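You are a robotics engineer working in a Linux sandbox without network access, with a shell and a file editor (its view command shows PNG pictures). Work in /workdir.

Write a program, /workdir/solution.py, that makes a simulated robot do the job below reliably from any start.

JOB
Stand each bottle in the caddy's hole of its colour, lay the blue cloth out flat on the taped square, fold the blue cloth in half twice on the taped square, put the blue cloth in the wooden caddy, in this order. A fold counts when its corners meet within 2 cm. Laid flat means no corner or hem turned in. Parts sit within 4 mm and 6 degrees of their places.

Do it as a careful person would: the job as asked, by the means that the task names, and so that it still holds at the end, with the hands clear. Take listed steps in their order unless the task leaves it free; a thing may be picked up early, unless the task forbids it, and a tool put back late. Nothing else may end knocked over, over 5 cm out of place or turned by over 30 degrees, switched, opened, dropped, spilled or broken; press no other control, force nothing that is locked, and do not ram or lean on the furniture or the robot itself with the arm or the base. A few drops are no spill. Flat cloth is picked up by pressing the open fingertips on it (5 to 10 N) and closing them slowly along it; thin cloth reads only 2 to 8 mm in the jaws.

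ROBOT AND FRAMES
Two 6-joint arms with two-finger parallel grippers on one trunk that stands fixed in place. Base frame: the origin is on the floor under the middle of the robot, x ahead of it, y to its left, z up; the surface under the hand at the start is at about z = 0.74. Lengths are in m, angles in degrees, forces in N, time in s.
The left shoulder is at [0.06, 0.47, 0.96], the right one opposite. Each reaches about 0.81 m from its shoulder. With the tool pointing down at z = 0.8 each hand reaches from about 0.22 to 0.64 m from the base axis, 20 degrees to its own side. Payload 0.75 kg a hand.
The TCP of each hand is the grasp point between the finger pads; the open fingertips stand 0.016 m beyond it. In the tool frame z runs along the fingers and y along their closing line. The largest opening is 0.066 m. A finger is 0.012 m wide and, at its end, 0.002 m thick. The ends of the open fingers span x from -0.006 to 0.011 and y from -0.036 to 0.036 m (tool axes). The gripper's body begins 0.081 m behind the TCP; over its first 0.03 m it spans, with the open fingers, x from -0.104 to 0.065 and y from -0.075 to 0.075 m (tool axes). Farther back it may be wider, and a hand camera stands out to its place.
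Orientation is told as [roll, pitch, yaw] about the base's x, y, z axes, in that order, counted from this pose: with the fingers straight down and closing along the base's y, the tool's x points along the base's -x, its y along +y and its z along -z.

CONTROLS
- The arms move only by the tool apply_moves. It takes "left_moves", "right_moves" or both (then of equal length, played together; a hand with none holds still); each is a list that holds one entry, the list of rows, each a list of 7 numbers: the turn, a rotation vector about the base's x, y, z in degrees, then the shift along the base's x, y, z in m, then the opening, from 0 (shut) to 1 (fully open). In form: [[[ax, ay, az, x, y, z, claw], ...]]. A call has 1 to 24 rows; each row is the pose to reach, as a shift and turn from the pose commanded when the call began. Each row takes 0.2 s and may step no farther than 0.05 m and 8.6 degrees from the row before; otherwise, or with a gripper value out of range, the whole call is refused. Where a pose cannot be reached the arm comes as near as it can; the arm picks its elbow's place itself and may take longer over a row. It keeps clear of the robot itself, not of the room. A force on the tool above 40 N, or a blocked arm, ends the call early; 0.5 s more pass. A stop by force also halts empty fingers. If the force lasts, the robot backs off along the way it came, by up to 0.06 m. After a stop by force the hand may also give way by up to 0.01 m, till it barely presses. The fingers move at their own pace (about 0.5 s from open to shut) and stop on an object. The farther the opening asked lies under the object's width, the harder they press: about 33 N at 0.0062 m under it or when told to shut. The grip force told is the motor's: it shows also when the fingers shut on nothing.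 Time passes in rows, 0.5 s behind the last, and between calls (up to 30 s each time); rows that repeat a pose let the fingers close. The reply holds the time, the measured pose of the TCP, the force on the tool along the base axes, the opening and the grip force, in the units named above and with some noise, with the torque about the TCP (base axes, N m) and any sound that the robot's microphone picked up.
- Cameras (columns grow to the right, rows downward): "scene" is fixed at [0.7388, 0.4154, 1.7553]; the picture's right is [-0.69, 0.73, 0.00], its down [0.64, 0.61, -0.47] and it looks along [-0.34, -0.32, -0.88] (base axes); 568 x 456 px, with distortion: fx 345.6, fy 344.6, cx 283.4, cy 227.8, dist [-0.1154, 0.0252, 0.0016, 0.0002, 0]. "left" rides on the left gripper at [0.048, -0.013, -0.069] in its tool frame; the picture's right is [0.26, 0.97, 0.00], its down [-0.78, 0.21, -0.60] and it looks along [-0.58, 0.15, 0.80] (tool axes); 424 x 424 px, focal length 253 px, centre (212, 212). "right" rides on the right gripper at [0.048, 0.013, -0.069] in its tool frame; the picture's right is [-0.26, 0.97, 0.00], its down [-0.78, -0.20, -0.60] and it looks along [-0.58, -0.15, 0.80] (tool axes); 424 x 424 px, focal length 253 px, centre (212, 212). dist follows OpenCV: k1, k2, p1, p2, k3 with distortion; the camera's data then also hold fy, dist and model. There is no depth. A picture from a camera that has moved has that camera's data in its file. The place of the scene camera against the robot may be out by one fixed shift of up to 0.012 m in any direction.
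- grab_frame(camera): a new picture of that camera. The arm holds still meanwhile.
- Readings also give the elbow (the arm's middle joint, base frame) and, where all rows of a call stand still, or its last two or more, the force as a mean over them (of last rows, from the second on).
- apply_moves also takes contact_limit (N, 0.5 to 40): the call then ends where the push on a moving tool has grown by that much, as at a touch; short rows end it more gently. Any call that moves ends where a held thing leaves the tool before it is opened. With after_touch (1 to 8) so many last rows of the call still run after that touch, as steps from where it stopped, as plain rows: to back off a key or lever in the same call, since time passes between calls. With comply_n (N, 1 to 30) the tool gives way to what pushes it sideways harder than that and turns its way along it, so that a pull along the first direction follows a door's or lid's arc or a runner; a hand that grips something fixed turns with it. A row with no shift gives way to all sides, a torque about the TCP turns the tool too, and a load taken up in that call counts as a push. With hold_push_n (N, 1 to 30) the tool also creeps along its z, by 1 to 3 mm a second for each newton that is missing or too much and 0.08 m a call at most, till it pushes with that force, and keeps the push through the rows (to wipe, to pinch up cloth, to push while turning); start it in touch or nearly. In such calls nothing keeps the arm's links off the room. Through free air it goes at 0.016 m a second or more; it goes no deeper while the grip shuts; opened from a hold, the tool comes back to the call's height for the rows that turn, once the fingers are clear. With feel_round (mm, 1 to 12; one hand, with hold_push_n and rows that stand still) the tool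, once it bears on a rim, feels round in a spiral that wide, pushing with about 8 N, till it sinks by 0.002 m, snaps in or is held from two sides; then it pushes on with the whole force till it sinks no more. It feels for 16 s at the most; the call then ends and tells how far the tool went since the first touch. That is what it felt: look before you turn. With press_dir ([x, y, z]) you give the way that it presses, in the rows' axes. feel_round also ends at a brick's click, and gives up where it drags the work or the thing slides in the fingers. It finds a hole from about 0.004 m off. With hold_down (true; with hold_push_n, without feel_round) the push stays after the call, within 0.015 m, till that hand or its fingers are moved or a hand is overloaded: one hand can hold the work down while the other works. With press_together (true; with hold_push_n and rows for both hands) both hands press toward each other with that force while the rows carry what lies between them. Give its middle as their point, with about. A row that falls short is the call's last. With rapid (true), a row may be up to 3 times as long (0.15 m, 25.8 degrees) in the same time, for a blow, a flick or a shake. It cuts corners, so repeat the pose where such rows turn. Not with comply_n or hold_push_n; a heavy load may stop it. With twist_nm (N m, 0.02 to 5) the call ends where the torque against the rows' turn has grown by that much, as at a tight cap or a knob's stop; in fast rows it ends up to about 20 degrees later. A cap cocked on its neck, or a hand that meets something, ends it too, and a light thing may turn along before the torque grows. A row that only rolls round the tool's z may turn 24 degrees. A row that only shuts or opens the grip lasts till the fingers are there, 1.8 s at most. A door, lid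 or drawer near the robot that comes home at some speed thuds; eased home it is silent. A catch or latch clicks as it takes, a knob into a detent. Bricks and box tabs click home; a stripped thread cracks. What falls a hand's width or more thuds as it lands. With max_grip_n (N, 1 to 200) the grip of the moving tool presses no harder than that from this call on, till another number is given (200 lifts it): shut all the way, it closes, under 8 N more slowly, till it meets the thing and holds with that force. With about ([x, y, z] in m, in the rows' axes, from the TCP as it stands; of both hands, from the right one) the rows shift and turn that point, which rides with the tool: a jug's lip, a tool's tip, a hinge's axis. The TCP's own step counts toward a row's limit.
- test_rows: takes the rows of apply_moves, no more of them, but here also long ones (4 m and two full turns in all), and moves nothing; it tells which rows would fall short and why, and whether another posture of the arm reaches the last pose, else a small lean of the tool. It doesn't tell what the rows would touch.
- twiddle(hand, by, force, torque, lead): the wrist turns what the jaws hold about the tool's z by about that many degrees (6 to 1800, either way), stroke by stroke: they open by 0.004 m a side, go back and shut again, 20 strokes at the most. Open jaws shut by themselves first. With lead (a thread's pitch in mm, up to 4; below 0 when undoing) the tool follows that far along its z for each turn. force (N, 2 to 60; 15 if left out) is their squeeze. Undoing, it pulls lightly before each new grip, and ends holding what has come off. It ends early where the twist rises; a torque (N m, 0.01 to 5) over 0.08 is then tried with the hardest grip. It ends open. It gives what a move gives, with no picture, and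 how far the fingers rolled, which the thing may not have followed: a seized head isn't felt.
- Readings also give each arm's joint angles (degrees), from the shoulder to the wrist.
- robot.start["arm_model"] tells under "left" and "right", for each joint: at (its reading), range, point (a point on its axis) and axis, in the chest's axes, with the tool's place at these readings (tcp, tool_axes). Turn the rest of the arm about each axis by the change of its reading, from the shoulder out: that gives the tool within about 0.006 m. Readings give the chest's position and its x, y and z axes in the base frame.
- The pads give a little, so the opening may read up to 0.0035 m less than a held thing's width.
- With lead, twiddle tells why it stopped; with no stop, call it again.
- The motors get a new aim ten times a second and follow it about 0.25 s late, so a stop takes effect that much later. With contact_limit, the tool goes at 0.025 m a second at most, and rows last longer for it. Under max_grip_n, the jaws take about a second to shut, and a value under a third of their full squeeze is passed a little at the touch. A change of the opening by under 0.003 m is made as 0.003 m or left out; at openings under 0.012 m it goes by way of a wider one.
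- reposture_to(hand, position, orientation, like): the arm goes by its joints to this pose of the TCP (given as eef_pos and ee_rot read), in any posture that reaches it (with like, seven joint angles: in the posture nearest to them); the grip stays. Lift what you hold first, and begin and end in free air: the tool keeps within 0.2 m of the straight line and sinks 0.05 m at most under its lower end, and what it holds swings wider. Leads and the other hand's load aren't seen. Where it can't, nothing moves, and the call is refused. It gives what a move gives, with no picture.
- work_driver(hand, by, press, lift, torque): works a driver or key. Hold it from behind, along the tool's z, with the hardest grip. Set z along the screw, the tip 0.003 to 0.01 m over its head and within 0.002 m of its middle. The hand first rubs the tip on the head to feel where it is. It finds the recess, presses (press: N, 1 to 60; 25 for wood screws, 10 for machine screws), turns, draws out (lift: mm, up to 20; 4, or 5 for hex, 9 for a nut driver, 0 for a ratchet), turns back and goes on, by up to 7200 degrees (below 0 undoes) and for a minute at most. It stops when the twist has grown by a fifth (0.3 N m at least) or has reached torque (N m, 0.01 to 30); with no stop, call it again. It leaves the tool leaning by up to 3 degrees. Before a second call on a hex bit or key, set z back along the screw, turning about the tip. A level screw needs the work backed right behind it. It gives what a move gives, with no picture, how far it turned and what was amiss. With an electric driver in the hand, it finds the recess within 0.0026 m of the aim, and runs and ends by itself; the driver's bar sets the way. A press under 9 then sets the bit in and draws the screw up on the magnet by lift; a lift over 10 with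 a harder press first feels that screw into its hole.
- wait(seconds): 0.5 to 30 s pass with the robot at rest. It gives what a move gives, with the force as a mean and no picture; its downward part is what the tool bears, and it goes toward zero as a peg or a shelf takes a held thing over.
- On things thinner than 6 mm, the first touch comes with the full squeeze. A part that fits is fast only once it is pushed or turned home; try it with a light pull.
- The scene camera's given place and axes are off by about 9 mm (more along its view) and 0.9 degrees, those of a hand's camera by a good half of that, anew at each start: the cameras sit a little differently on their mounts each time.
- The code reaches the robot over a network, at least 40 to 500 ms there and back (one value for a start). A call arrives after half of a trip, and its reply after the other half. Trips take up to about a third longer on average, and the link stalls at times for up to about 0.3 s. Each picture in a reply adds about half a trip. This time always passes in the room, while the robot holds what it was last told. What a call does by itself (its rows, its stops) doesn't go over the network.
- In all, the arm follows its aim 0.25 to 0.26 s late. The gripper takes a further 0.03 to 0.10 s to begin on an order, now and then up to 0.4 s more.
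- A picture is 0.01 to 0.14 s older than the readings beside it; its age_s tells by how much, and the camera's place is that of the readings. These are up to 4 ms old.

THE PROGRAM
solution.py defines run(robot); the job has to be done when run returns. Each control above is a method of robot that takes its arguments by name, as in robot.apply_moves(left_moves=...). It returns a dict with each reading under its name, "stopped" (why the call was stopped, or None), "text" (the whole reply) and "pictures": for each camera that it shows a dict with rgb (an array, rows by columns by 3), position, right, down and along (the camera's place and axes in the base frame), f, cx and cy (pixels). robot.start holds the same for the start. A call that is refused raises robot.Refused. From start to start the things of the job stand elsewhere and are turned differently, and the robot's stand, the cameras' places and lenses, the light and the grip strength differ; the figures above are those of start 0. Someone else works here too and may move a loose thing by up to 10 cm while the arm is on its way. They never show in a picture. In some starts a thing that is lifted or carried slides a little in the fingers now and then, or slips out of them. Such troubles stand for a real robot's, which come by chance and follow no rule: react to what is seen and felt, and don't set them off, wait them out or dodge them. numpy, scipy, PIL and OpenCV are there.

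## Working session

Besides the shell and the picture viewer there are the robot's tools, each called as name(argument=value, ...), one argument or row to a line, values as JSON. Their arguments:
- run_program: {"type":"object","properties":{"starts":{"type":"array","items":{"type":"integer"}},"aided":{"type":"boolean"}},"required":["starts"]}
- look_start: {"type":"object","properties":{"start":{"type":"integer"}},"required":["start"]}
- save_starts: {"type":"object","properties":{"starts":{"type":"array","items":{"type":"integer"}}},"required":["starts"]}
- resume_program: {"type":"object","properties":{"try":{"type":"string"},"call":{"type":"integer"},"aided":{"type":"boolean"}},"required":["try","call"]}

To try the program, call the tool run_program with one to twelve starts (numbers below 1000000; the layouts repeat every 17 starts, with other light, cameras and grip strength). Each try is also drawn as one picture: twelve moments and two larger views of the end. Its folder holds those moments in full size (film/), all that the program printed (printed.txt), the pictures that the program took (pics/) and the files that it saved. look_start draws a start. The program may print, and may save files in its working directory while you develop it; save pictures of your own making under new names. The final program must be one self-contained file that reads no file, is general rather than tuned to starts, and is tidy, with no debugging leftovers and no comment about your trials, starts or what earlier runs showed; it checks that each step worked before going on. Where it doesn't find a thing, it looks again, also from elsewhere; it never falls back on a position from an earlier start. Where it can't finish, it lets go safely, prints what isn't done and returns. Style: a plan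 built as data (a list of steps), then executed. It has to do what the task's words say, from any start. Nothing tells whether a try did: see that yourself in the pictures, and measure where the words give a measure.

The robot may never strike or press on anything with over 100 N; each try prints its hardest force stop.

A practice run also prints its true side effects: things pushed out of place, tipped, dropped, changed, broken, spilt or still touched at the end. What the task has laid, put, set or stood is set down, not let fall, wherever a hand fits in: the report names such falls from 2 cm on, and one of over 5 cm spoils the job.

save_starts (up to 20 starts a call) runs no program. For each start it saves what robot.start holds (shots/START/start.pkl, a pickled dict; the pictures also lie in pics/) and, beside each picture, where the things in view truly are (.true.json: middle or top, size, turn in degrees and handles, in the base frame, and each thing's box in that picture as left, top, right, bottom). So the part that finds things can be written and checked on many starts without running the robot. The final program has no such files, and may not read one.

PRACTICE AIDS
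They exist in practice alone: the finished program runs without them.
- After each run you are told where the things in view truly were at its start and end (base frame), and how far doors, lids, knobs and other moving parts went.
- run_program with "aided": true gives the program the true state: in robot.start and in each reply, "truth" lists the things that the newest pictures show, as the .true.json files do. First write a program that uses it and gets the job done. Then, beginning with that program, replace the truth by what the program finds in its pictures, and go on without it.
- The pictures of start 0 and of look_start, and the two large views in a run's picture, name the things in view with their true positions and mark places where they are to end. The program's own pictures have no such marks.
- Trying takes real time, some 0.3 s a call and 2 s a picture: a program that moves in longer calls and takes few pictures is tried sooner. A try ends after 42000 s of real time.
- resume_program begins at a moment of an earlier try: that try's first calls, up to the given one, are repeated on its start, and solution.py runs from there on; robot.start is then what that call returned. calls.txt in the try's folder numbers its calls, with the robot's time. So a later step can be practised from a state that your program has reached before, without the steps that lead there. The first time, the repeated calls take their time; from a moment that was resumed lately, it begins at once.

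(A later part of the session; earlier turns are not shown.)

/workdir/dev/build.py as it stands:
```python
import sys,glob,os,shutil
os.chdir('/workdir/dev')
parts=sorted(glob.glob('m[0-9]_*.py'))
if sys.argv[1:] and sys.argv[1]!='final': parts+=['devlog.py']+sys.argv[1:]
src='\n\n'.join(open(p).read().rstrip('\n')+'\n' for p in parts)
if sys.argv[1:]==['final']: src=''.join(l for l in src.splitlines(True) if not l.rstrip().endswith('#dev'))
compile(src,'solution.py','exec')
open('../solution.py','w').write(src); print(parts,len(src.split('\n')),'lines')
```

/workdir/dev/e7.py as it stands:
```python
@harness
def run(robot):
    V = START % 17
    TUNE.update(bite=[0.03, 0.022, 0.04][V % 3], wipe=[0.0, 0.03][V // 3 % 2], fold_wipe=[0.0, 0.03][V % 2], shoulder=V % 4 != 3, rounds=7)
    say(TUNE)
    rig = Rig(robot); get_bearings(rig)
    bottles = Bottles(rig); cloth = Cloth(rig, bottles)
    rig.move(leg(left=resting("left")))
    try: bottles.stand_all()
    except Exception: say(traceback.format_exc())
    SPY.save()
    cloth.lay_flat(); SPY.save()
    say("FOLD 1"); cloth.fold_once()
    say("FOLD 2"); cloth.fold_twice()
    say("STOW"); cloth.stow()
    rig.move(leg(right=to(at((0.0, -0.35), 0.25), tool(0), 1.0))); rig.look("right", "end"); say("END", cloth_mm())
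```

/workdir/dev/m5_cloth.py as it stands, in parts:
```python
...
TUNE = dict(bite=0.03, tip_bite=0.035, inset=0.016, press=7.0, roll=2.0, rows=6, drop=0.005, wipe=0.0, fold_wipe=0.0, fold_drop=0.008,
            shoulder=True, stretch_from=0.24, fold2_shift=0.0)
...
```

run_program(
  starts=[0,1,2,3,4,5,6,7,8,9,10,11],
  aided=true,
)

```text
start 0: the program ran to its end; ended at 442 s after 275 calls; force stops 0; side effects: none; picture: runs/007_start0/film.png
truly, at the start (base frame, m): white squeeze bottle middle [0.373, -0.534, 0.794], turned 179.0 degrees; violet squeeze bottle middle [0.285, -0.23, 0.794], turned 158.0 degrees; teal squeeze bottle middle [0.278, -0.46, 0.794], turned 123.0 degrees; black squeeze bottle middle [0.276, -0.34, 0.794], turned 120.0 degrees; blue cloth middle [0.598, 0.306, 0.754], its own corners [[0.627, 0.316, 0.741], [0.674, 0.26, 0.743], [0.549, 0.376, 0.774], [0.543, 0.421, 0.741]], 31% lying open; taped square top [0.432, 0.0, 0.74], turned -90.0 degrees; wooden caddy top [0.475, -0.35, 0.745], turned -90.0 degrees; yellow t-shirt middle [0.367, 0.338, 0.762], its own corners (two of the hem, then the upper outer ends) [[0.344, 0.389, 0.743], [0.373, 0.334, 0.742], [0.305, 0.306, 0.741], [0.482, 0.382, 0.741]], the middle of its top edge [0.402, 0.293, 0.742], 22% lying open; wooden caddy middle [0.447, -0.35, 0.756], turned -90.0 degrees
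truly, at the end (base frame, m): white squeeze bottle middle [0.365, -0.266, 0.799], turned -115.0 degrees; violet squeeze bottle middle [0.285, -0.23, 0.794], turned 158.0 degrees; teal squeeze bottle middle [0.278, -0.46, 0.794], turned 123.0 degrees; black squeeze bottle middle [0.276, -0.34, 0.794], turned 120.0 degrees; blue cloth middle [0.407, -0.158, 0.749], its own corners [[0.411, -0.171, 0.741], [0.558, -0.206, 0.766], [0.362, -0.134, 0.755], [0.237, -0.109, 0.741]], 55% lying open; taped square top [0.432, 0.0, 0.74], turned -90.0 degrees; wooden caddy middle [0.447, -0.35, 0.756], turned -90.0 degrees; folded yellow t-shirt middle [0.755, -0.113, 0.771], turned -89.0 degrees; folded yellow t-shirt middle [0.753, -0.11, 0.75], turned -91.0 degrees; yellow t-shirt middle [0.367, 0.338, 0.762], its own corners (two of the hem, then the upper outer ends) [[0.344, 0.389, 0.743], [0.373, 0.334, 0.742], [0.305, 0.306, 0.741], [0.482, 0.382, 0.741]], the middle of its top edge [0.402, 0.293, 0.742], 22% lying open; hand knob middle [0.544, 0.506, 0.76], turned 180.0 degrees; canvas post middle [0.492, 0.506, 0.766], turned 180.0 degrees; canvas post middle [0.442, 0.506, 0.766], turned 180.0 degrees; canvas post middle [0.392, 0.506, 0.766], turned 180.0 degrees; parts board middle [0.442, 0.53, 0.746], turned -90.0 degrees; steel ball middle [0.542, 0.554, 0.76], turned 180.0 degrees
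EXCEPTION

start 1: the program ran to its end; ended at 467 s after 281 calls; force stops 0; side effects: none; picture: runs/007_start1/film.png
truly, at the start (base frame, m): white squeeze bottle middle [0.284, -0.398, 0.794], turned 175.0 degrees; violet squeeze bottle middle [0.278, -0.226, 0.794], turned -119.0 degrees; teal squeeze bottle middle [0.374, -0.544, 0.794], turned -143.0 degrees; black squeeze bottle middle [0.291, -0.319, 0.794], turned 98.0 degrees; blue cloth middle [0.594, 0.363, 0.754], its own corners [[0.625, 0.37, 0.741], [0.676, 0.319, 0.746], [0.557, 0.425, 0.743], [0.476, 0.422, 0.747]], 30% lying open; taped square top [0.432, 0.0, 0.74], turned -90.0 degrees; wooden caddy top [0.475, -0.35, 0.745], turned -90.0 degrees; wooden caddy middle [0.447, -0.35, 0.756], turned -90.0 degrees; yellow t-shirt middle [0.367, 0.338, 0.762], its own corners (two of the hem, then the upper outer ends) [[0.344, 0.389, 0.743], [0.373, 0.334, 0.742], [0.305, 0.306, 0.741], [0.482, 0.382, 0.741]], the middle of its top edge [0.402, 0.293, 0.742], 22% lying open
truly, at the end (base frame, m): white squeeze bottle middle [0.366, -0.267, 0.799], turned -148.0 degrees; teal squeeze bottle middle [0.374, -0.544, 0.794], turned -143.0 degrees; black squeeze bottle middle [0.291, -0.319, 0.794], turned 98.0 degrees; blue cloth middle [0.531, -0.047, 0.745], its own corners [[0.482, -0.205, 0.751], [0.463, -0.075, 0.741], [0.548, 0.147, 0.759], [0.478, -0.108, 0.754]], 39% lying open; taped square top [0.432, 0.0, 0.74], turned -90.0 degrees; folded yellow t-shirt middle [0.755, -0.113, 0.771], turned -89.0 degrees; folded yellow t-shirt middle [0.753, -0.11, 0.75], turned -91.0 degrees; wooden caddy middle [0.447, -0.35, 0.756], turned -90.0 degrees; yellow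 t-shirt middle [0.367, 0.338, 0.762], its own corners (two of the hem, then the upper outer ends) [[0.344, 0.389, 0.743], [0.373, 0.334, 0.742], [0.305, 0.306, 0.741], [0.482, 0.382, 0.742]], the middle of its top edge [0.402, 0.293, 0.742], 22% lying open; hand knob middle [0.544, 0.506, 0.76], turned 180.0 degrees; canvas post middle [0.492, 0.506, 0.766], turned 180.0 degrees; canvas post middle [0.442, 0.506, 0.766], turned 180.0 degrees; canvas post middle [0.392, 0.506, 0.766], turned 180.0 degrees; parts board middle [0.442, 0.53, 0.746], turned -90.0 degrees; steel ball middle [0.542, 0.554, 0.76], turned 180.0 degrees; steel ball middle [0.492, 0.554, 0.76], turned 180.0 degrees
EXCEPTION

start 2: the program ran to its end; ended at 465 s after 271 calls; force stops 0; side effects: none; picture: runs/007_start2/film.png
truly, at the start (base frame, m): white squeeze bottle middle [0.273, -0.344, 0.794], turned -15.0 degrees; violet squeeze bottle middle [0.272, -0.252, 0.794], turned -152.0 degrees; teal squeeze bottle middle [0.26, -0.41, 0.794], turned 95.0 degrees; black squeeze bottle middle [0.329, -0.507, 0.794], turned 132.0 degrees; blue cloth middle [0.6, 0.335, 0.754], its own corners [[0.644, 0.372, 0.741], [0.694, 0.321, 0.748], [0.484, 0.256, 0.741], [0.487, 0.41, 0.743]], 42% lying open; taped square top [0.432, 0.0, 0.74], turned -90.0 degrees; wooden caddy top [0.475, -0.35, 0.745], turned -90.0 degrees; wooden caddy middle [0.447, -0.35, 0.756], turned -90.0 degrees; yellow t-shirt middle [0.367, 0.338, 0.762], its own corners (two of the hem, then the upper outer ends) [[0.344, 0.389, 0.743], [0.373, 0.334, 0.742], [0.305, 0.306, 0.741], [0.482, 0.382, 0.741]], the middle of its top edge [0.402, 0.293, 0.742], 22% lying open
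truly, at the end (base frame, m): white squeeze bottle middle [0.366, -0.265, 0.799], turned 48.0 degrees; violet squeeze bottle middle [0.272, -0.252, 0.794], turned -152.0 degrees; teal squeeze bottle middle [0.26, -0.41, 0.794], turned 95.0 degrees; black squeeze bottle middle [0.329, -0.507, 0.794], turned 132.0 degrees; blue cloth middle [0.493, 0.065, 0.75], its own corners [[0.44, -0.037, 0.741], [0.505, 0.207, 0.748], [0.376, 0.08, 0.756], [0.57, 0.023, 0.741]], 42% lying open; taped square top [0.432, 0.0, 0.74], turned -90.0 degrees; wooden caddy top [0.475, -0.35, 0.745], turned -90.0 degrees; canvas post middle [0.342, 0.506, 0.766], turned 180.0 degrees; yellow t-shirt middle [0.367, 0.338, 0.762], its own corners (two of the hem, then the upper outer ends) [[0.344, 0.389, 0.743], [0.373, 0.334, 0.742], [0.305, 0.306, 0.741], [0.482, 0.382, 0.741]], the middle of its top edge [0.402, 0.293, 0.742], 22% lying open; canvas post middle [0.392, 0.506, 0.766], turned 180.0 degrees; folded yellow t-shirt middle [0.753, -0.11, 0.75], turned -91.0 degrees; folded yellow t-shirt middle [0.755, -0.113, 0.771], turned -89.0 degrees; steel ball middle [0.342, 0.554, 0.76], turned 180.0 degrees; canvas post middle [0.442, 0.506, 0.766], turned 180.0 degrees; steel ball middle [0.392, 0.554, 0.76], turned 180.0 degrees; wooden caddy middle [0.447, -0.35, 0.756], turned -90.0 degrees
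EXCEPTION

start 3: the program ran to its end; ended at 492 s after 260 calls; force stops 0; side effects: none; picture: runs/007_start3/film.png
truly, at the start (base frame, m): white squeeze bottle middle [0.279, -0.382, 0.794], turned -180.0 degrees; violet squeeze bottle middle [0.289, -0.243, 0.794], turned 179.0 degrees; teal squeeze bottle middle [0.269, -0.492, 0.794], turned 163.0 degrees; black squeeze bottle middle [0.28, -0.326, 0.794], turned 83.0 degrees; blue cloth middle [0.623, 0.334, 0.756], its own corners [[0.648, 0.353, 0.741], [0.702, 0.3, 0.742], [0.635, 0.268, 0.743], [0.522, 0.42, 0.741]], 35% lying open; taped square top [0.432, 0.0, 0.74], turned -90.0 degrees; wooden caddy top [0.475, -0.35, 0.745], turned -90.0 degrees; wooden caddy middle [0.447, -0.35, 0.756], turned -90.0 degrees; yellow t-shirt middle [0.367, 0.338, 0.762], its own corners (two of the hem, then the upper outer ends) [[0.344, 0.389, 0.743], [0.373, 0.334, 0.742], [0.305, 0.306, 0.741], [0.482, 0.382, 0.741]], the middle of its top edge [0.402, 0.293, 0.742], 22% lying open; folded yellow t-shirt middle [0.755, -0.113, 0.771], turned -89.0 degrees; folded yellow t-shirt middle [0.753, -0.11, 0.75], turned -91.0 degrees
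truly, at the end (base frame, m): white squeeze bottle middle [0.366, -0.266, 0.799], turned -138.0 degrees; violet squeeze bottle middle [0.289, -0.243, 0.794], turned 179.0 degrees; teal squeeze bottle middle [0.269, -0.492, 0.794], turned 163.0 degrees; black squeeze bottle middle [0.28, -0.326, 0.794], turned 83.0 degrees; blue cloth middle [0.527, -0.003, 0.746], its own corners [[0.547, 0.191, 0.75], [0.498, -0.018, 0.741], [0.531, -0.172, 0.767], [0.425, -0.011, 0.741]], 48% lying open; taped square top [0.432, 0.0, 0.74], turned -90.0 degrees; wooden caddy top [0.476, -0.35, 0.745], turned -90.0 degrees; wooden caddy middle [0.447, -0.35, 0.756], turned -90.0 degrees; folded yellow t-shirt middle [0.755, -0.113, 0.771], turned -89.0 degrees; folded yellow t-shirt middle [0.753, -0.11, 0.75], turned -91.0 degrees; yellow t-shirt middle [0.367, 0.338, 0.762], its own corners (two of the hem, then the upper outer ends) [[0.344, 0.389, 0.743], [0.373, 0.334, 0.742], [0.305, 0.306, 0.741], [0.482, 0.382, 0.741]], the middle of its top edge [0.402, 0.293, 0.742], 22% lying open; hand knob middle [0.544, 0.506, 0.76], turned -180.0 degrees; canvas post middle [0.492, 0.506, 0.766], turned 180.0 degrees; canvas post middle [0.442, 0.506, 0.766], turned 180.0 degrees; canvas post middle [0.392, 0.506, 0.766], turned 180.0 degrees; parts board middle [0.442, 0.53, 0.746], turned -90.0 degrees
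EXCEPTION

start 4: the program ran to its end; ended at 447 s after 271 calls; force stops 0; side effects: kit towel is still touched; picture: runs/007_start4/film.png
truly, at the start (base frame, m): white squeeze bottle middle [0.262, -0.423, 0.794], turned -178.0 degrees; violet squeeze bottle middle [0.267, -0.244, 0.794], turned -176.0 degrees; teal squeeze bottle middle [0.321, -0.581, 0.794], turned -15.0 degrees; black squeeze bottle middle [0.277, -0.345, 0.794], turned -172.0 degrees; blue cloth middle [0.567, 0.361, 0.757], its own corners [[0.593, 0.371, 0.741], [0.634, 0.263, 0.763], [0.587, 0.404, 0.767], [0.513, 0.47, 0.742]], 31% lying open; taped square top [0.432, 0.0, 0.74], turned -90.0 degrees; wooden caddy top [0.475, -0.35, 0.745], turned -90.0 degrees; wooden caddy middle [0.447, -0.35, 0.756], turned -90.0 degrees; yellow t-shirt middle [0.367, 0.338, 0.762], its own corners (two of the hem, then the upper outer ends) [[0.344, 0.389, 0.743], [0.373, 0.334, 0.742], [0.305, 0.306, 0.741], [0.482, 0.382, 0.741]], the middle of its top edge [0.402, 0.293, 0.742], 22% lying open
truly, at the end (base frame, m): white squeeze bottle middle [0.365, -0.266, 0.799], turned -136.0 degrees; violet squeeze bottle middle [0.267, -0.244, 0.794], turned -176.0 degrees; teal squeeze bottle middle [0.321, -0.581, 0.794], turned -15.0 degrees; black squeeze bottle middle [0.277, -0.345, 0.794], turned -172.0 degrees; blue cloth middle [0.534, 0.044, 0.757], its own corners [[0.494, -0.019, 0.741], [0.556, 0.194, 0.816], [0.394, 0.096, 0.741], [0.533, -0.128, 0.751]], 59% lying open; taped square top [0.432, 0.0, 0.74], turned -90.0 degrees; wooden caddy middle [0.447, -0.35, 0.756], turned -90.0 degrees; folded yellow t-shirt middle [0.755, -0.113, 0.771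], turned -89.0 degrees; folded yellow t-shirt middle [0.753, -0.11, 0.75], turned -91.0 degrees; yellow t-shirt middle [0.367, 0.338, 0.762], its own corners (two of the hem, then the upper outer ends) [[0.344, 0.389, 0.743], [0.373, 0.334, 0.742], [0.305, 0.306, 0.741], [0.482, 0.382, 0.741]], the middle of its top edge [0.403, 0.293, 0.742], 22% lying open; hand knob middle [0.544, 0.506, 0.76], turned 180.0 degrees; canvas post middle [0.492, 0.506, 0.766], turned 180.0 degrees; canvas post middle [0.442, 0.506, 0.766], turned 180.0 degrees; canvas post middle [0.392, 0.506, 0.766], turned 180.0 degrees; parts board middle [0.442, 0.53, 0.746], turned -90.0 degrees; steel ball middle [0.542, 0.554, 0.76], turned 180.0 degrees
EXCEPTION

start 5: the program ran to its end; ended at 473 s after 273 calls; force stops 0; side effects: none; picture: runs/007_start5/film.png
truly, at the start (base frame, m): white squeeze bottle middle [0.276, -0.516, 0.794], turned -152.0 degrees; violet squeeze bottle middle [0.338, -0.51, 0.794], turned -76.0 degrees; teal squeeze bottle middle [0.28, -0.378, 0.794], turned -115.0 degrees; black squeeze bottle middle [0.271, -0.316, 0.794], turned 177.0 degrees; blue cloth middle [0.596, 0.331, 0.756], its own corners [[0.639, 0.333, 0.741], [0.644, 0.198, 0.741], [0.507, 0.393, 0.776], [0.528, 0.427, 0.741]], 39% lying open; taped square top [0.432, 0.0, 0.74], turned -90.0 degrees; wooden caddy top [0.475, -0.35, 0.745], turned -90.0 degrees; wooden caddy middle [0.447, -0.35, 0.756], turned -90.0 degrees; yellow t-shirt middle [0.367, 0.338, 0.762], its own corners (two of the hem, then the upper outer ends) [[0.344, 0.389, 0.743], [0.373, 0.334, 0.742], [0.305, 0.306, 0.741], [0.482, 0.382, 0.741]], the middle of its top edge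 [0.402, 0.293, 0.742], 22% lying open
truly, at the end (base frame, m): white squeeze bottle middle [0.276, -0.516, 0.794], turned -152.0 degrees; violet squeeze bottle middle [0.338, -0.51, 0.794], turned -76.0 degrees; teal squeeze bottle middle [0.28, -0.378, 0.794], turned -115.0 degrees; black squeeze bottle middle [0.271, -0.316, 0.794], turned 177.0 degrees; blue cloth middle [0.409, 0.021, 0.742], its own corners [[0.526, 0.165, 0.744], [0.264, 0.114, 0.741], [0.294, -0.118, 0.741], [0.559, -0.079, 0.741]], 97% lying open; taped square top [0.432, 0.0, 0.74], turned -90.0 degrees; wooden caddy top [0.475, -0.35, 0.745], turned -90.0 degrees; yellow t-shirt middle [0.367, 0.338, 0.762], its own corners (two of the hem, then the upper outer ends) [[0.344, 0.389, 0.743], [0.373, 0.334, 0.742], [0.305, 0.306, 0.741], [0.482, 0.382, 0.741]], the middle of its top edge [0.402, 0.293, 0.742], 22% lying open; wooden caddy middle [0.447, -0.35, 0.756], turned -90.0 degrees; canvas post middle [0.342, 0.506, 0.766], turned 180.0 degrees; canvas post middle [0.392, 0.506, 0.766], turned 180.0 degrees; canvas post middle [0.442, 0.506, 0.766], turned 180.0 degrees
EXCEPTION

start 6: the program ran to its end; ended at 397 s after 250 calls; force stops 0; side effects: none; picture: runs/007_start6/film.png
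truly, at the start (base frame, m): white squeeze bottle middle [0.298, -0.535, 0.794], turned 150.0 degrees; violet squeeze bottle middle [0.272, -0.218, 0.794], turned -29.0 degrees; teal squeeze bottle middle [0.29, -0.399, 0.794], turned -151.0 degrees; black squeeze bottle middle [0.271, -0.299, 0.794], turned -49.0 degrees; blue cloth middle [0.616, 0.323, 0.758], its own corners [[0.647, 0.342, 0.741], [0.705, 0.318, 0.743], [0.512, 0.32, 0.764], [0.514, 0.376, 0.741]], 28% lying open; taped square top [0.432, 0.0, 0.74], turned -90.0 degrees; wooden caddy top [0.475, -0.35, 0.745], turned -90.0 degrees; wooden caddy middle [0.447, -0.35, 0.756], turned -90.0 degrees; yellow t-shirt middle [0.367, 0.338, 0.762], its own corners (two of the hem, then the upper outer ends) [[0.344, 0.389, 0.743], [0.373, 0.334, 0.742], [0.305, 0.306, 0.741], [0.482, 0.382, 0.741]], the middle of its top edge [0.402, 0.293, 0.742], 22% lying open; folded yellow t-shirt middle [0.755, -0.113, 0.771], turned -89.0 degrees; folded yellow t-shirt middle [0.753, -0.11, 0.75], turned -91.0 degrees
truly, at the end (base frame, m): white squeeze bottle middle [0.366, -0.265, 0.799], turned -142.0 degrees; violet squeeze bottle middle [0.272, -0.218, 0.794], turned -29.0 degrees; teal squeeze bottle middle [0.29, -0.399, 0.794], turned -151.0 degrees; black squeeze bottle middle [0.271, -0.299, 0.794], turned -49.0 degrees; blue cloth middle [0.462, -0.1, 0.755], its own corners [[0.506, -0.094, 0.741], [0.514, -0.164, 0.741], [0.321, -0.15, 0.741], [0.513, -0.159, 0.741]], 32% lying open; taped square top [0.432, 0.0, 0.74], turned -90.0 degrees; wooden caddy top [0.475, -0.35, 0.745], turned -90.0 degrees; wooden caddy middle [0.447, -0.35, 0.756], turned -90.0 degrees; folded yellow t-shirt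 middle [0.755, -0.113, 0.771], turned -89.0 degrees; folded yellow t-shirt middle [0.753, -0.11, 0.75], turned -91.0 degrees; yellow t-shirt middle [0.367, 0.338, 0.762], its own corners (two of the hem, then the upper outer ends) [[0.344, 0.389, 0.743], [0.373, 0.334, 0.742], [0.305, 0.306, 0.741], [0.482, 0.382, 0.741]], the middle of its top edge [0.402, 0.293, 0.742], 22% lying open; canvas post middle [0.342, 0.506, 0.766], turned 180.0 degrees; canvas post middle [0.392, 0.506, 0.766], turned 180.0 degrees; canvas post middle [0.442, 0.506, 0.766], turned 180.0 degrees; canvas post middle [0.492, 0.506, 0.766], turned 180.0 degrees; steel ball middle [0.342, 0.554, 0.76], turned 180.0 degrees
EXCEPTION

start 7: the program ran to its end; ended at 446 s after 278 calls; force stops 0; side effects: none; picture: runs/007_start7/film.png
truly, at the start (base frame, m): white squeeze bottle middle [0.281, -0.391, 0.794], turned -109.0 degrees; violet squeeze bottle middle [0.271, -0.213, 0.794], turned -37.0 degrees; teal squeeze bottle middle [0.373, -0.566, 0.794], turned 80.0 degrees; black squeeze bottle middle [0.283, -0.311, 0.794], turned 166.0 degrees; blue cloth middle [0.624, 0.342, 0.758], its own corners [[0.656, 0.337, 0.741], [0.698, 0.29, 0.743], [0.625, 0.294, 0.758], [0.539, 0.437, 0.741]], 28% lying open; taped square top [0.432, 0.0, 0.74], turned -90.0 degrees; wooden caddy top [0.475, -0.35, 0.745], turned -90.0 degrees; wooden caddy middle [0.447, -0.35, 0.756], turned -90.0 degrees; yellow t-shirt middle [0.367, 0.338, 0.762], its own corners (two of the hem, then the upper outer ends) [[0.344, 0.389, 0.743], [0.373, 0.334, 0.742], [0.305, 0.306, 0.741], [0.482, 0.382, 0.741]], the middle of its top edge [0.402, 0.293, 0.742], 22% lying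 open
truly, at the end (base frame, m): white squeeze bottle middle [0.364, -0.267, 0.799], turned -70.0 degrees; violet squeeze bottle middle [0.271, -0.213, 0.794], turned -37.0 degrees; teal squeeze bottle middle [0.373, -0.566, 0.794], turned 80.0 degrees; black squeeze bottle middle [0.283, -0.311, 0.794], turned 166.0 degrees; blue cloth middle [0.321, 0.108, 0.756], its own corners [[0.22, 0.016, 0.741], [0.327, 0.056, 0.741], [0.45, 0.164, 0.741], [0.278, 0.069, 0.767]], 29% lying open; taped square top [0.432, 0.0, 0.74], turned -90.0 degrees; yellow t-shirt middle [0.367, 0.338, 0.762], its own corners (two of the hem, then the upper outer ends) [[0.344, 0.389, 0.743], [0.373, 0.334, 0.742], [0.305, 0.306, 0.741], [0.482, 0.382, 0.741]], the middle of its top edge [0.402, 0.293, 0.742], 22% lying open; canvas post middle [0.442, 0.506, 0.766], turned 180.0 degrees; folded yellow t-shirt middle [0.753, -0.11, 0.75], turned -91.0 degrees; canvas post middle [0.392, 0.506, 0.766], turned 180.0 degrees; canvas post middle [0.492, 0.506, 0.766], turned 180.0 degrees; folded yellow t-shirt middle [0.755, -0.113, 0.771], turned -89.0 degrees; canvas post middle [0.342, 0.506, 0.766], turned 180.0 degrees; hand knob middle [0.544, 0.506, 0.76], turned 180.0 degrees; parts board middle [0.442, 0.53, 0.746], turned -90.0 degrees; wooden caddy middle [0.447, -0.35, 0.756], turned -90.0 degrees
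EXCEPTION

start 8: the program ran to its end; ended at 451 s after 229 calls; force stops 0; side effects: none; picture: runs/007_start8/film.png
truly, at the start (base frame, m): white squeeze bottle middle [0.284, -0.285, 0.794], turned -177.0 degrees; violet squeeze bottle middle [0.286, -0.227, 0.794], turned -152.0 degrees; teal squeeze bottle middle [0.267, -0.426, 0.794], turned 76.0 degrees; black squeeze bottle middle [0.28, -0.522, 0.794], turned -153.0 degrees; blue cloth middle [0.599, 0.345, 0.753], its own corners [[0.631, 0.347, 0.741], [0.679, 0.306, 0.741], [0.56, 0.266, 0.741], [0.505, 0.451, 0.741]], 37% lying open; taped square top [0.432, 0.0, 0.74], turned -90.0 degrees; wooden caddy top [0.475, -0.35, 0.745], turned -90.0 degrees; wooden caddy middle [0.447, -0.35, 0.756], turned -90.0 degrees; yellow t-shirt middle [0.367, 0.338, 0.762], its own corners (two of the hem, then the upper outer ends) [[0.344, 0.389, 0.743], [0.373, 0.334, 0.742], [0.305, 0.306, 0.741], [0.482, 0.382, 0.741]], the middle of its top edge [0.402, 0.293, 0.742], 22% lying open
truly, at the end (base frame, m): white squeeze bottle middle [0.284, -0.285, 0.794], turned -177.0 degrees; violet squeeze bottle middle [0.286, -0.227, 0.794], turned -152.0 degrees; teal squeeze bottle middle [0.267, -0.426, 0.794], turned 76.0 degrees; black squeeze bottle middle [0.28, -0.522, 0.794], turned -153.0 degrees; blue cloth middle [0.354, -0.159, 0.749], its own corners [[0.527, -0.202, 0.741], [0.332, -0.187, 0.741], [0.181, -0.196, 0.725], [0.327, -0.105, 0.741]], 46% lying open; taped square top [0.432, 0.0, 0.74], turned -90.0 degrees; wooden caddy top [0.475, -0.35, 0.745], turned -90.0 degrees; yellow t-shirt middle [0.367, 0.338, 0.762], its own corners (two of the hem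, then the upper outer ends) [[0.344, 0.389, 0.743], [0.373, 0.334, 0.742], [0.305, 0.306, 0.741], [0.482, 0.382, 0.743]], the middle of its top edge [0.402, 0.293, 0.742], 22% lying open; folded yellow t-shirt middle [0.755, -0.113, 0.771], turned -89.0 degrees; folded yellow t-shirt middle [0.753, -0.11, 0.75], turned -91.0 degrees; wooden caddy middle [0.447, -0.35, 0.756], turned -90.0 degrees
EXCEPTION

start 9: the program ran to its end; ended at 439 s after 258 calls; force stops 0; side effects: none; picture: runs/007_start9/film.png
truly, at the start (base frame, m): white squeeze bottle middle [0.273, -0.414, 0.794], turned 14.0 degrees; violet squeeze bottle middle [0.273, -0.294, 0.794], turned -92.0 degrees; teal squeeze bottle middle [0.306, -0.534, 0.794], turned 5.0 degrees; black squeeze bottle middle [0.29, -0.352, 0.794], turned -5.0 degrees; blue cloth middle [0.567, 0.361, 0.757], its own corners [[0.593, 0.371, 0.741], [0.634, 0.263, 0.763], [0.587, 0.404, 0.767], [0.513, 0.47, 0.742]], 31% lying open; taped square top [0.432, 0.0, 0.74], turned -90.0 degrees; wooden caddy top [0.475, -0.35, 0.745], turned -90.0 degrees; wooden caddy middle [0.447, -0.35, 0.756], turned -90.0 degrees; yellow t-shirt middle [0.367, 0.338, 0.762], its own corners (two of the hem, then the upper outer ends) [[0.344, 0.389, 0.743], [0.373, 0.334, 0.742], [0.305, 0.306, 0.741], [0.482, 0.382, 0.741]], the middle of its top edge [0.402, 0.293, 0.742], 22% lying open
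truly, at the end (base frame, m): white squeeze bottle middle [0.369, -0.259, 0.799], turned 51.0 degrees; violet squeeze bottle middle [0.369, -0.353, 0.789], turned -1.0 degrees; teal squeeze bottle middle [0.306, -0.534, 0.794], turned 5.0 degrees; black squeeze bottle middle [0.29, -0.352, 0.794], turned -5.0 degrees; blue cloth middle [0.421, 0.005, 0.742], its own corners [[0.55, 0.137, 0.742], [0.542, -0.125, 0.751], [0.295, -0.132, 0.747], [0.318, 0.125, 0.741]], 98% lying open; taped square top [0.432, 0.0, 0.74], turned -90.0 degrees; folded yellow t-shirt middle [0.755, -0.113, 0.771], turned -89.0 degrees; folded yellow t-shirt middle [0.753, -0.11, 0.75], turned -91.0 degrees; wooden caddy middle [0.45, -0.344, 0.756], turned -91.0 degrees; yellow t-shirt middle [0.367, 0.338, 0.762], its own corners (two of the hem, then the upper outer ends) [[0.344, 0.389, 0.743], [0.373, 0.334, 0.742], [0.305, 0.306, 0.741], [0.482, 0.382, 0.741]], the middle of its top edge [0.402, 0.293, 0.742], 22% lying open; hand knob middle [0.544, 0.506, 0.76], turned 180.0 degrees; canvas post middle [0.492, 0.506, 0.766], turned 180.0 degrees; canvas post middle [0.442, 0.506, 0.766], turned 180.0 degrees; canvas post middle [0.392, 0.506, 0.766], turned 180.0 degrees; parts board middle [0.442, 0.53, 0.746], turned -90.0 degrees; steel ball middle [0.542, 0.554, 0.76], turned 180.0 degrees
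EXCEPTION

start 10: the program ran to its end; ended at 488 s after 311 calls; force stops 0; side effects: none; picture: runs/007_start10/film.png
truly, at the start (base frame, m): white squeeze bottle middle [0.264, -0.428, 0.794], turned 82.0 degrees; violet squeeze bottle middle [0.285, -0.254, 0.794], turned 159.0 degrees; teal squeeze bottle middle [0.34, -0.55, 0.794], turned 38.0 degrees; black squeeze bottle middle [0.295, -0.314, 0.794], turned 176.0 degrees; blue cloth middle [0.613, 0.335, 0.762], its own corners [[0.635, 0.346, 0.741], [0.66, 0.231, 0.741], [0.653, 0.345, 0.798], [0.528, 0.386, 0.741]], 30% lying open; taped square top [0.432, 0.0, 0.74], turned -90.0 degrees; wooden caddy top [0.475, -0.35, 0.745], turned -90.0 degrees; wooden caddy middle [0.447, -0.35, 0.756], turned -90.0 degrees; yellow t-shirt middle [0.367, 0.338, 0.762], its own corners (two of the hem, then the upper outer ends) [[0.344, 0.389, 0.743], [0.373, 0.334, 0.742], [0.305, 0.306, 0.741], [0.482, 0.382, 0.741]], the middle of its top edge [0.402, 0.293, 0.742], 22% lying open; folded yellow t-shirt middle [0.755, -0.113, 0.771], turned -89.0 degrees
truly, at the end (base frame, m): white squeeze bottle middle [0.364, -0.267, 0.799], turned 108.0 degrees; violet squeeze bottle middle [0.365, -0.323, 0.799], turned -30.0 degrees; teal squeeze bottle middle [0.34, -0.55, 0.794], turned 38.0 degrees; black squeeze bottle middle [0.295, -0.314, 0.794], turned 176.0 degrees; blue cloth middle [0.431, -0.002, 0.742], its own corners [[0.565, -0.129, 0.741], [0.291, -0.127, 0.745], [0.296, 0.126, 0.741], [0.558, 0.113, 0.741]], 98% lying open; taped square top [0.432, 0.0, 0.74], turned -90.0 degrees; wooden caddy top [0.475, -0.35, 0.745], turned -90.0 degrees; yellow t-shirt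 middle [0.367, 0.338, 0.762], its own corners (two of the hem, then the upper outer ends) [[0.344, 0.389, 0.743], [0.373, 0.334, 0.742], [0.305, 0.306, 0.741], [0.482, 0.382, 0.741]], the middle of its top edge [0.402, 0.293, 0.742], 22% lying open; wooden caddy middle [0.447, -0.35, 0.756], turned -90.0 degrees; canvas post middle [0.342, 0.506, 0.766], turned 180.0 degrees; canvas post middle [0.392, 0.506, 0.766], turned 180.0 degrees; canvas post middle [0.442, 0.506, 0.766], turned 180.0 degrees
EXCEPTION

start 11: the program ran to its end; ended at 649 s after 302 calls; force stops 0; side effects: none; picture: runs/007_start11/film.png
truly, at the start (base frame, m): white squeeze bottle middle [0.369, -0.534, 0.794], turned -125.0 degrees; violet squeeze bottle middle [0.317, -0.239, 0.794], turned 8.0 degrees; teal squeeze bottle middle [0.319, -0.426, 0.794], turned -178.0 degrees; black squeeze bottle middle [0.318, -0.329, 0.794], turned -60.0 degrees; blue cloth middle [0.66, 0.342, 0.756], its own corners [[0.687, 0.364, 0.741], [0.733, 0.297, 0.755], [0.724, 0.338, 0.794], [0.547, 0.42, 0.741]], 32% lying open; taped square top [0.482, 0.0, 0.74], turned -90.0 degrees; wooden caddy top [0.525, -0.35, 0.745], turned -90.0 degrees; wooden caddy middle [0.497, -0.35, 0.756], turned -90.0 degrees; yellow t-shirt middle [0.417, 0.338, 0.762], its own corners (two of the hem, then the upper outer ends) [[0.394, 0.389, 0.743], [0.423, 0.334, 0.742], [0.355, 0.305, 0.741], [0.532, 0.382, 0.741]], the middle of its top edge [0.452, 0.293, 0.742], 22% lying open
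truly, at the end (base frame, m): white squeeze bottle middle [0.369, -0.534, 0.794], turned -125.0 degrees; violet squeeze bottle middle [0.317, -0.239, 0.794], turned 8.0 degrees; teal squeeze bottle middle [0.319, -0.426, 0.794], turned -178.0 degrees; black squeeze bottle middle [0.318, -0.329, 0.794], turned -60.0 degrees; blue cloth middle [0.434, -0.017, 0.743], its own corners [[0.329, 0.129, 0.747], [0.319, -0.131, 0.741], [0.495, -0.162, 0.741], [0.538, 0.08, 0.743]], 83% lying open; taped square top [0.482, 0.0, 0.74], turned -90.0 degrees; wooden caddy top [0.525, -0.35, 0.745], turned -90.0 degrees; yellow t-shirt middle [0.417, 0.338, 0.762], its own corners (two of the hem, then the upper outer ends) [[0.394, 0.389, 0.743], [0.423, 0.334, 0.742], [0.355, 0.305, 0.741], [0.532, 0.382, 0.741]], the middle of its top edge [0.452, 0.293, 0.742], 22% lying open; wooden caddy middle [0.497, -0.35, 0.756], turned -90.0 degrees; canvas post middle [0.392, 0.506, 0.766], turned 180.0 degrees; canvas post middle [0.442, 0.506, 0.766], turned 180.0 degrees; canvas post middle [0.492, 0.506, 0.766], turned 180.0 degrees
EXCEPTION
```

```bash
cd /workdir; ls runs | tail -15; wc -l dev/*.py
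```

```text
006_start5
006_start6
006_start7
007_start0
007_start1
007_start10
007_start11
007_start2
007_start3
007_start4
007_start5
007_start6
007_start7
007_start8
007_start9
     8 dev/build.py
    85 dev/cam.py
    88 dev/devlog.py
    57 dev/dl.py
    27 dev/e1.py
    22 dev/e2.py
    67 dev/e5.py
    30 dev/e6.py
    16 dev/e7.py
    34 dev/kin.py
   102 dev/lib0.py
   677 dev/m1_core.py
   217 dev/m2_see_bottles.py
   106 dev/m3_see_cloth.py
   181 dev/m4_bottles.py
   359 dev/m5_cloth.py
    18 dev/m6_plan.py
    74 dev/mock.py
    15 dev/sheet.py
    16 dev/t1.py
    18 dev/t10.py
    23 dev/t11.py
     4 dev/t12.py
    10 dev/t13.py
    22 dev/t14.py
    29 dev/t15.py
    15 dev/t16.py
    16 dev/t17.py
    13 dev/t18.py
    31 dev/t19.py
    23 dev/t2.py
    53 dev/t3.py
    21 dev/t4.py
    18 dev/t5.py
    91 dev/t6.py
    41 dev/t7.py
    31 dev/t8.py
    19 dev/t9.py
    66 dev/x0.py
  2743 total
```

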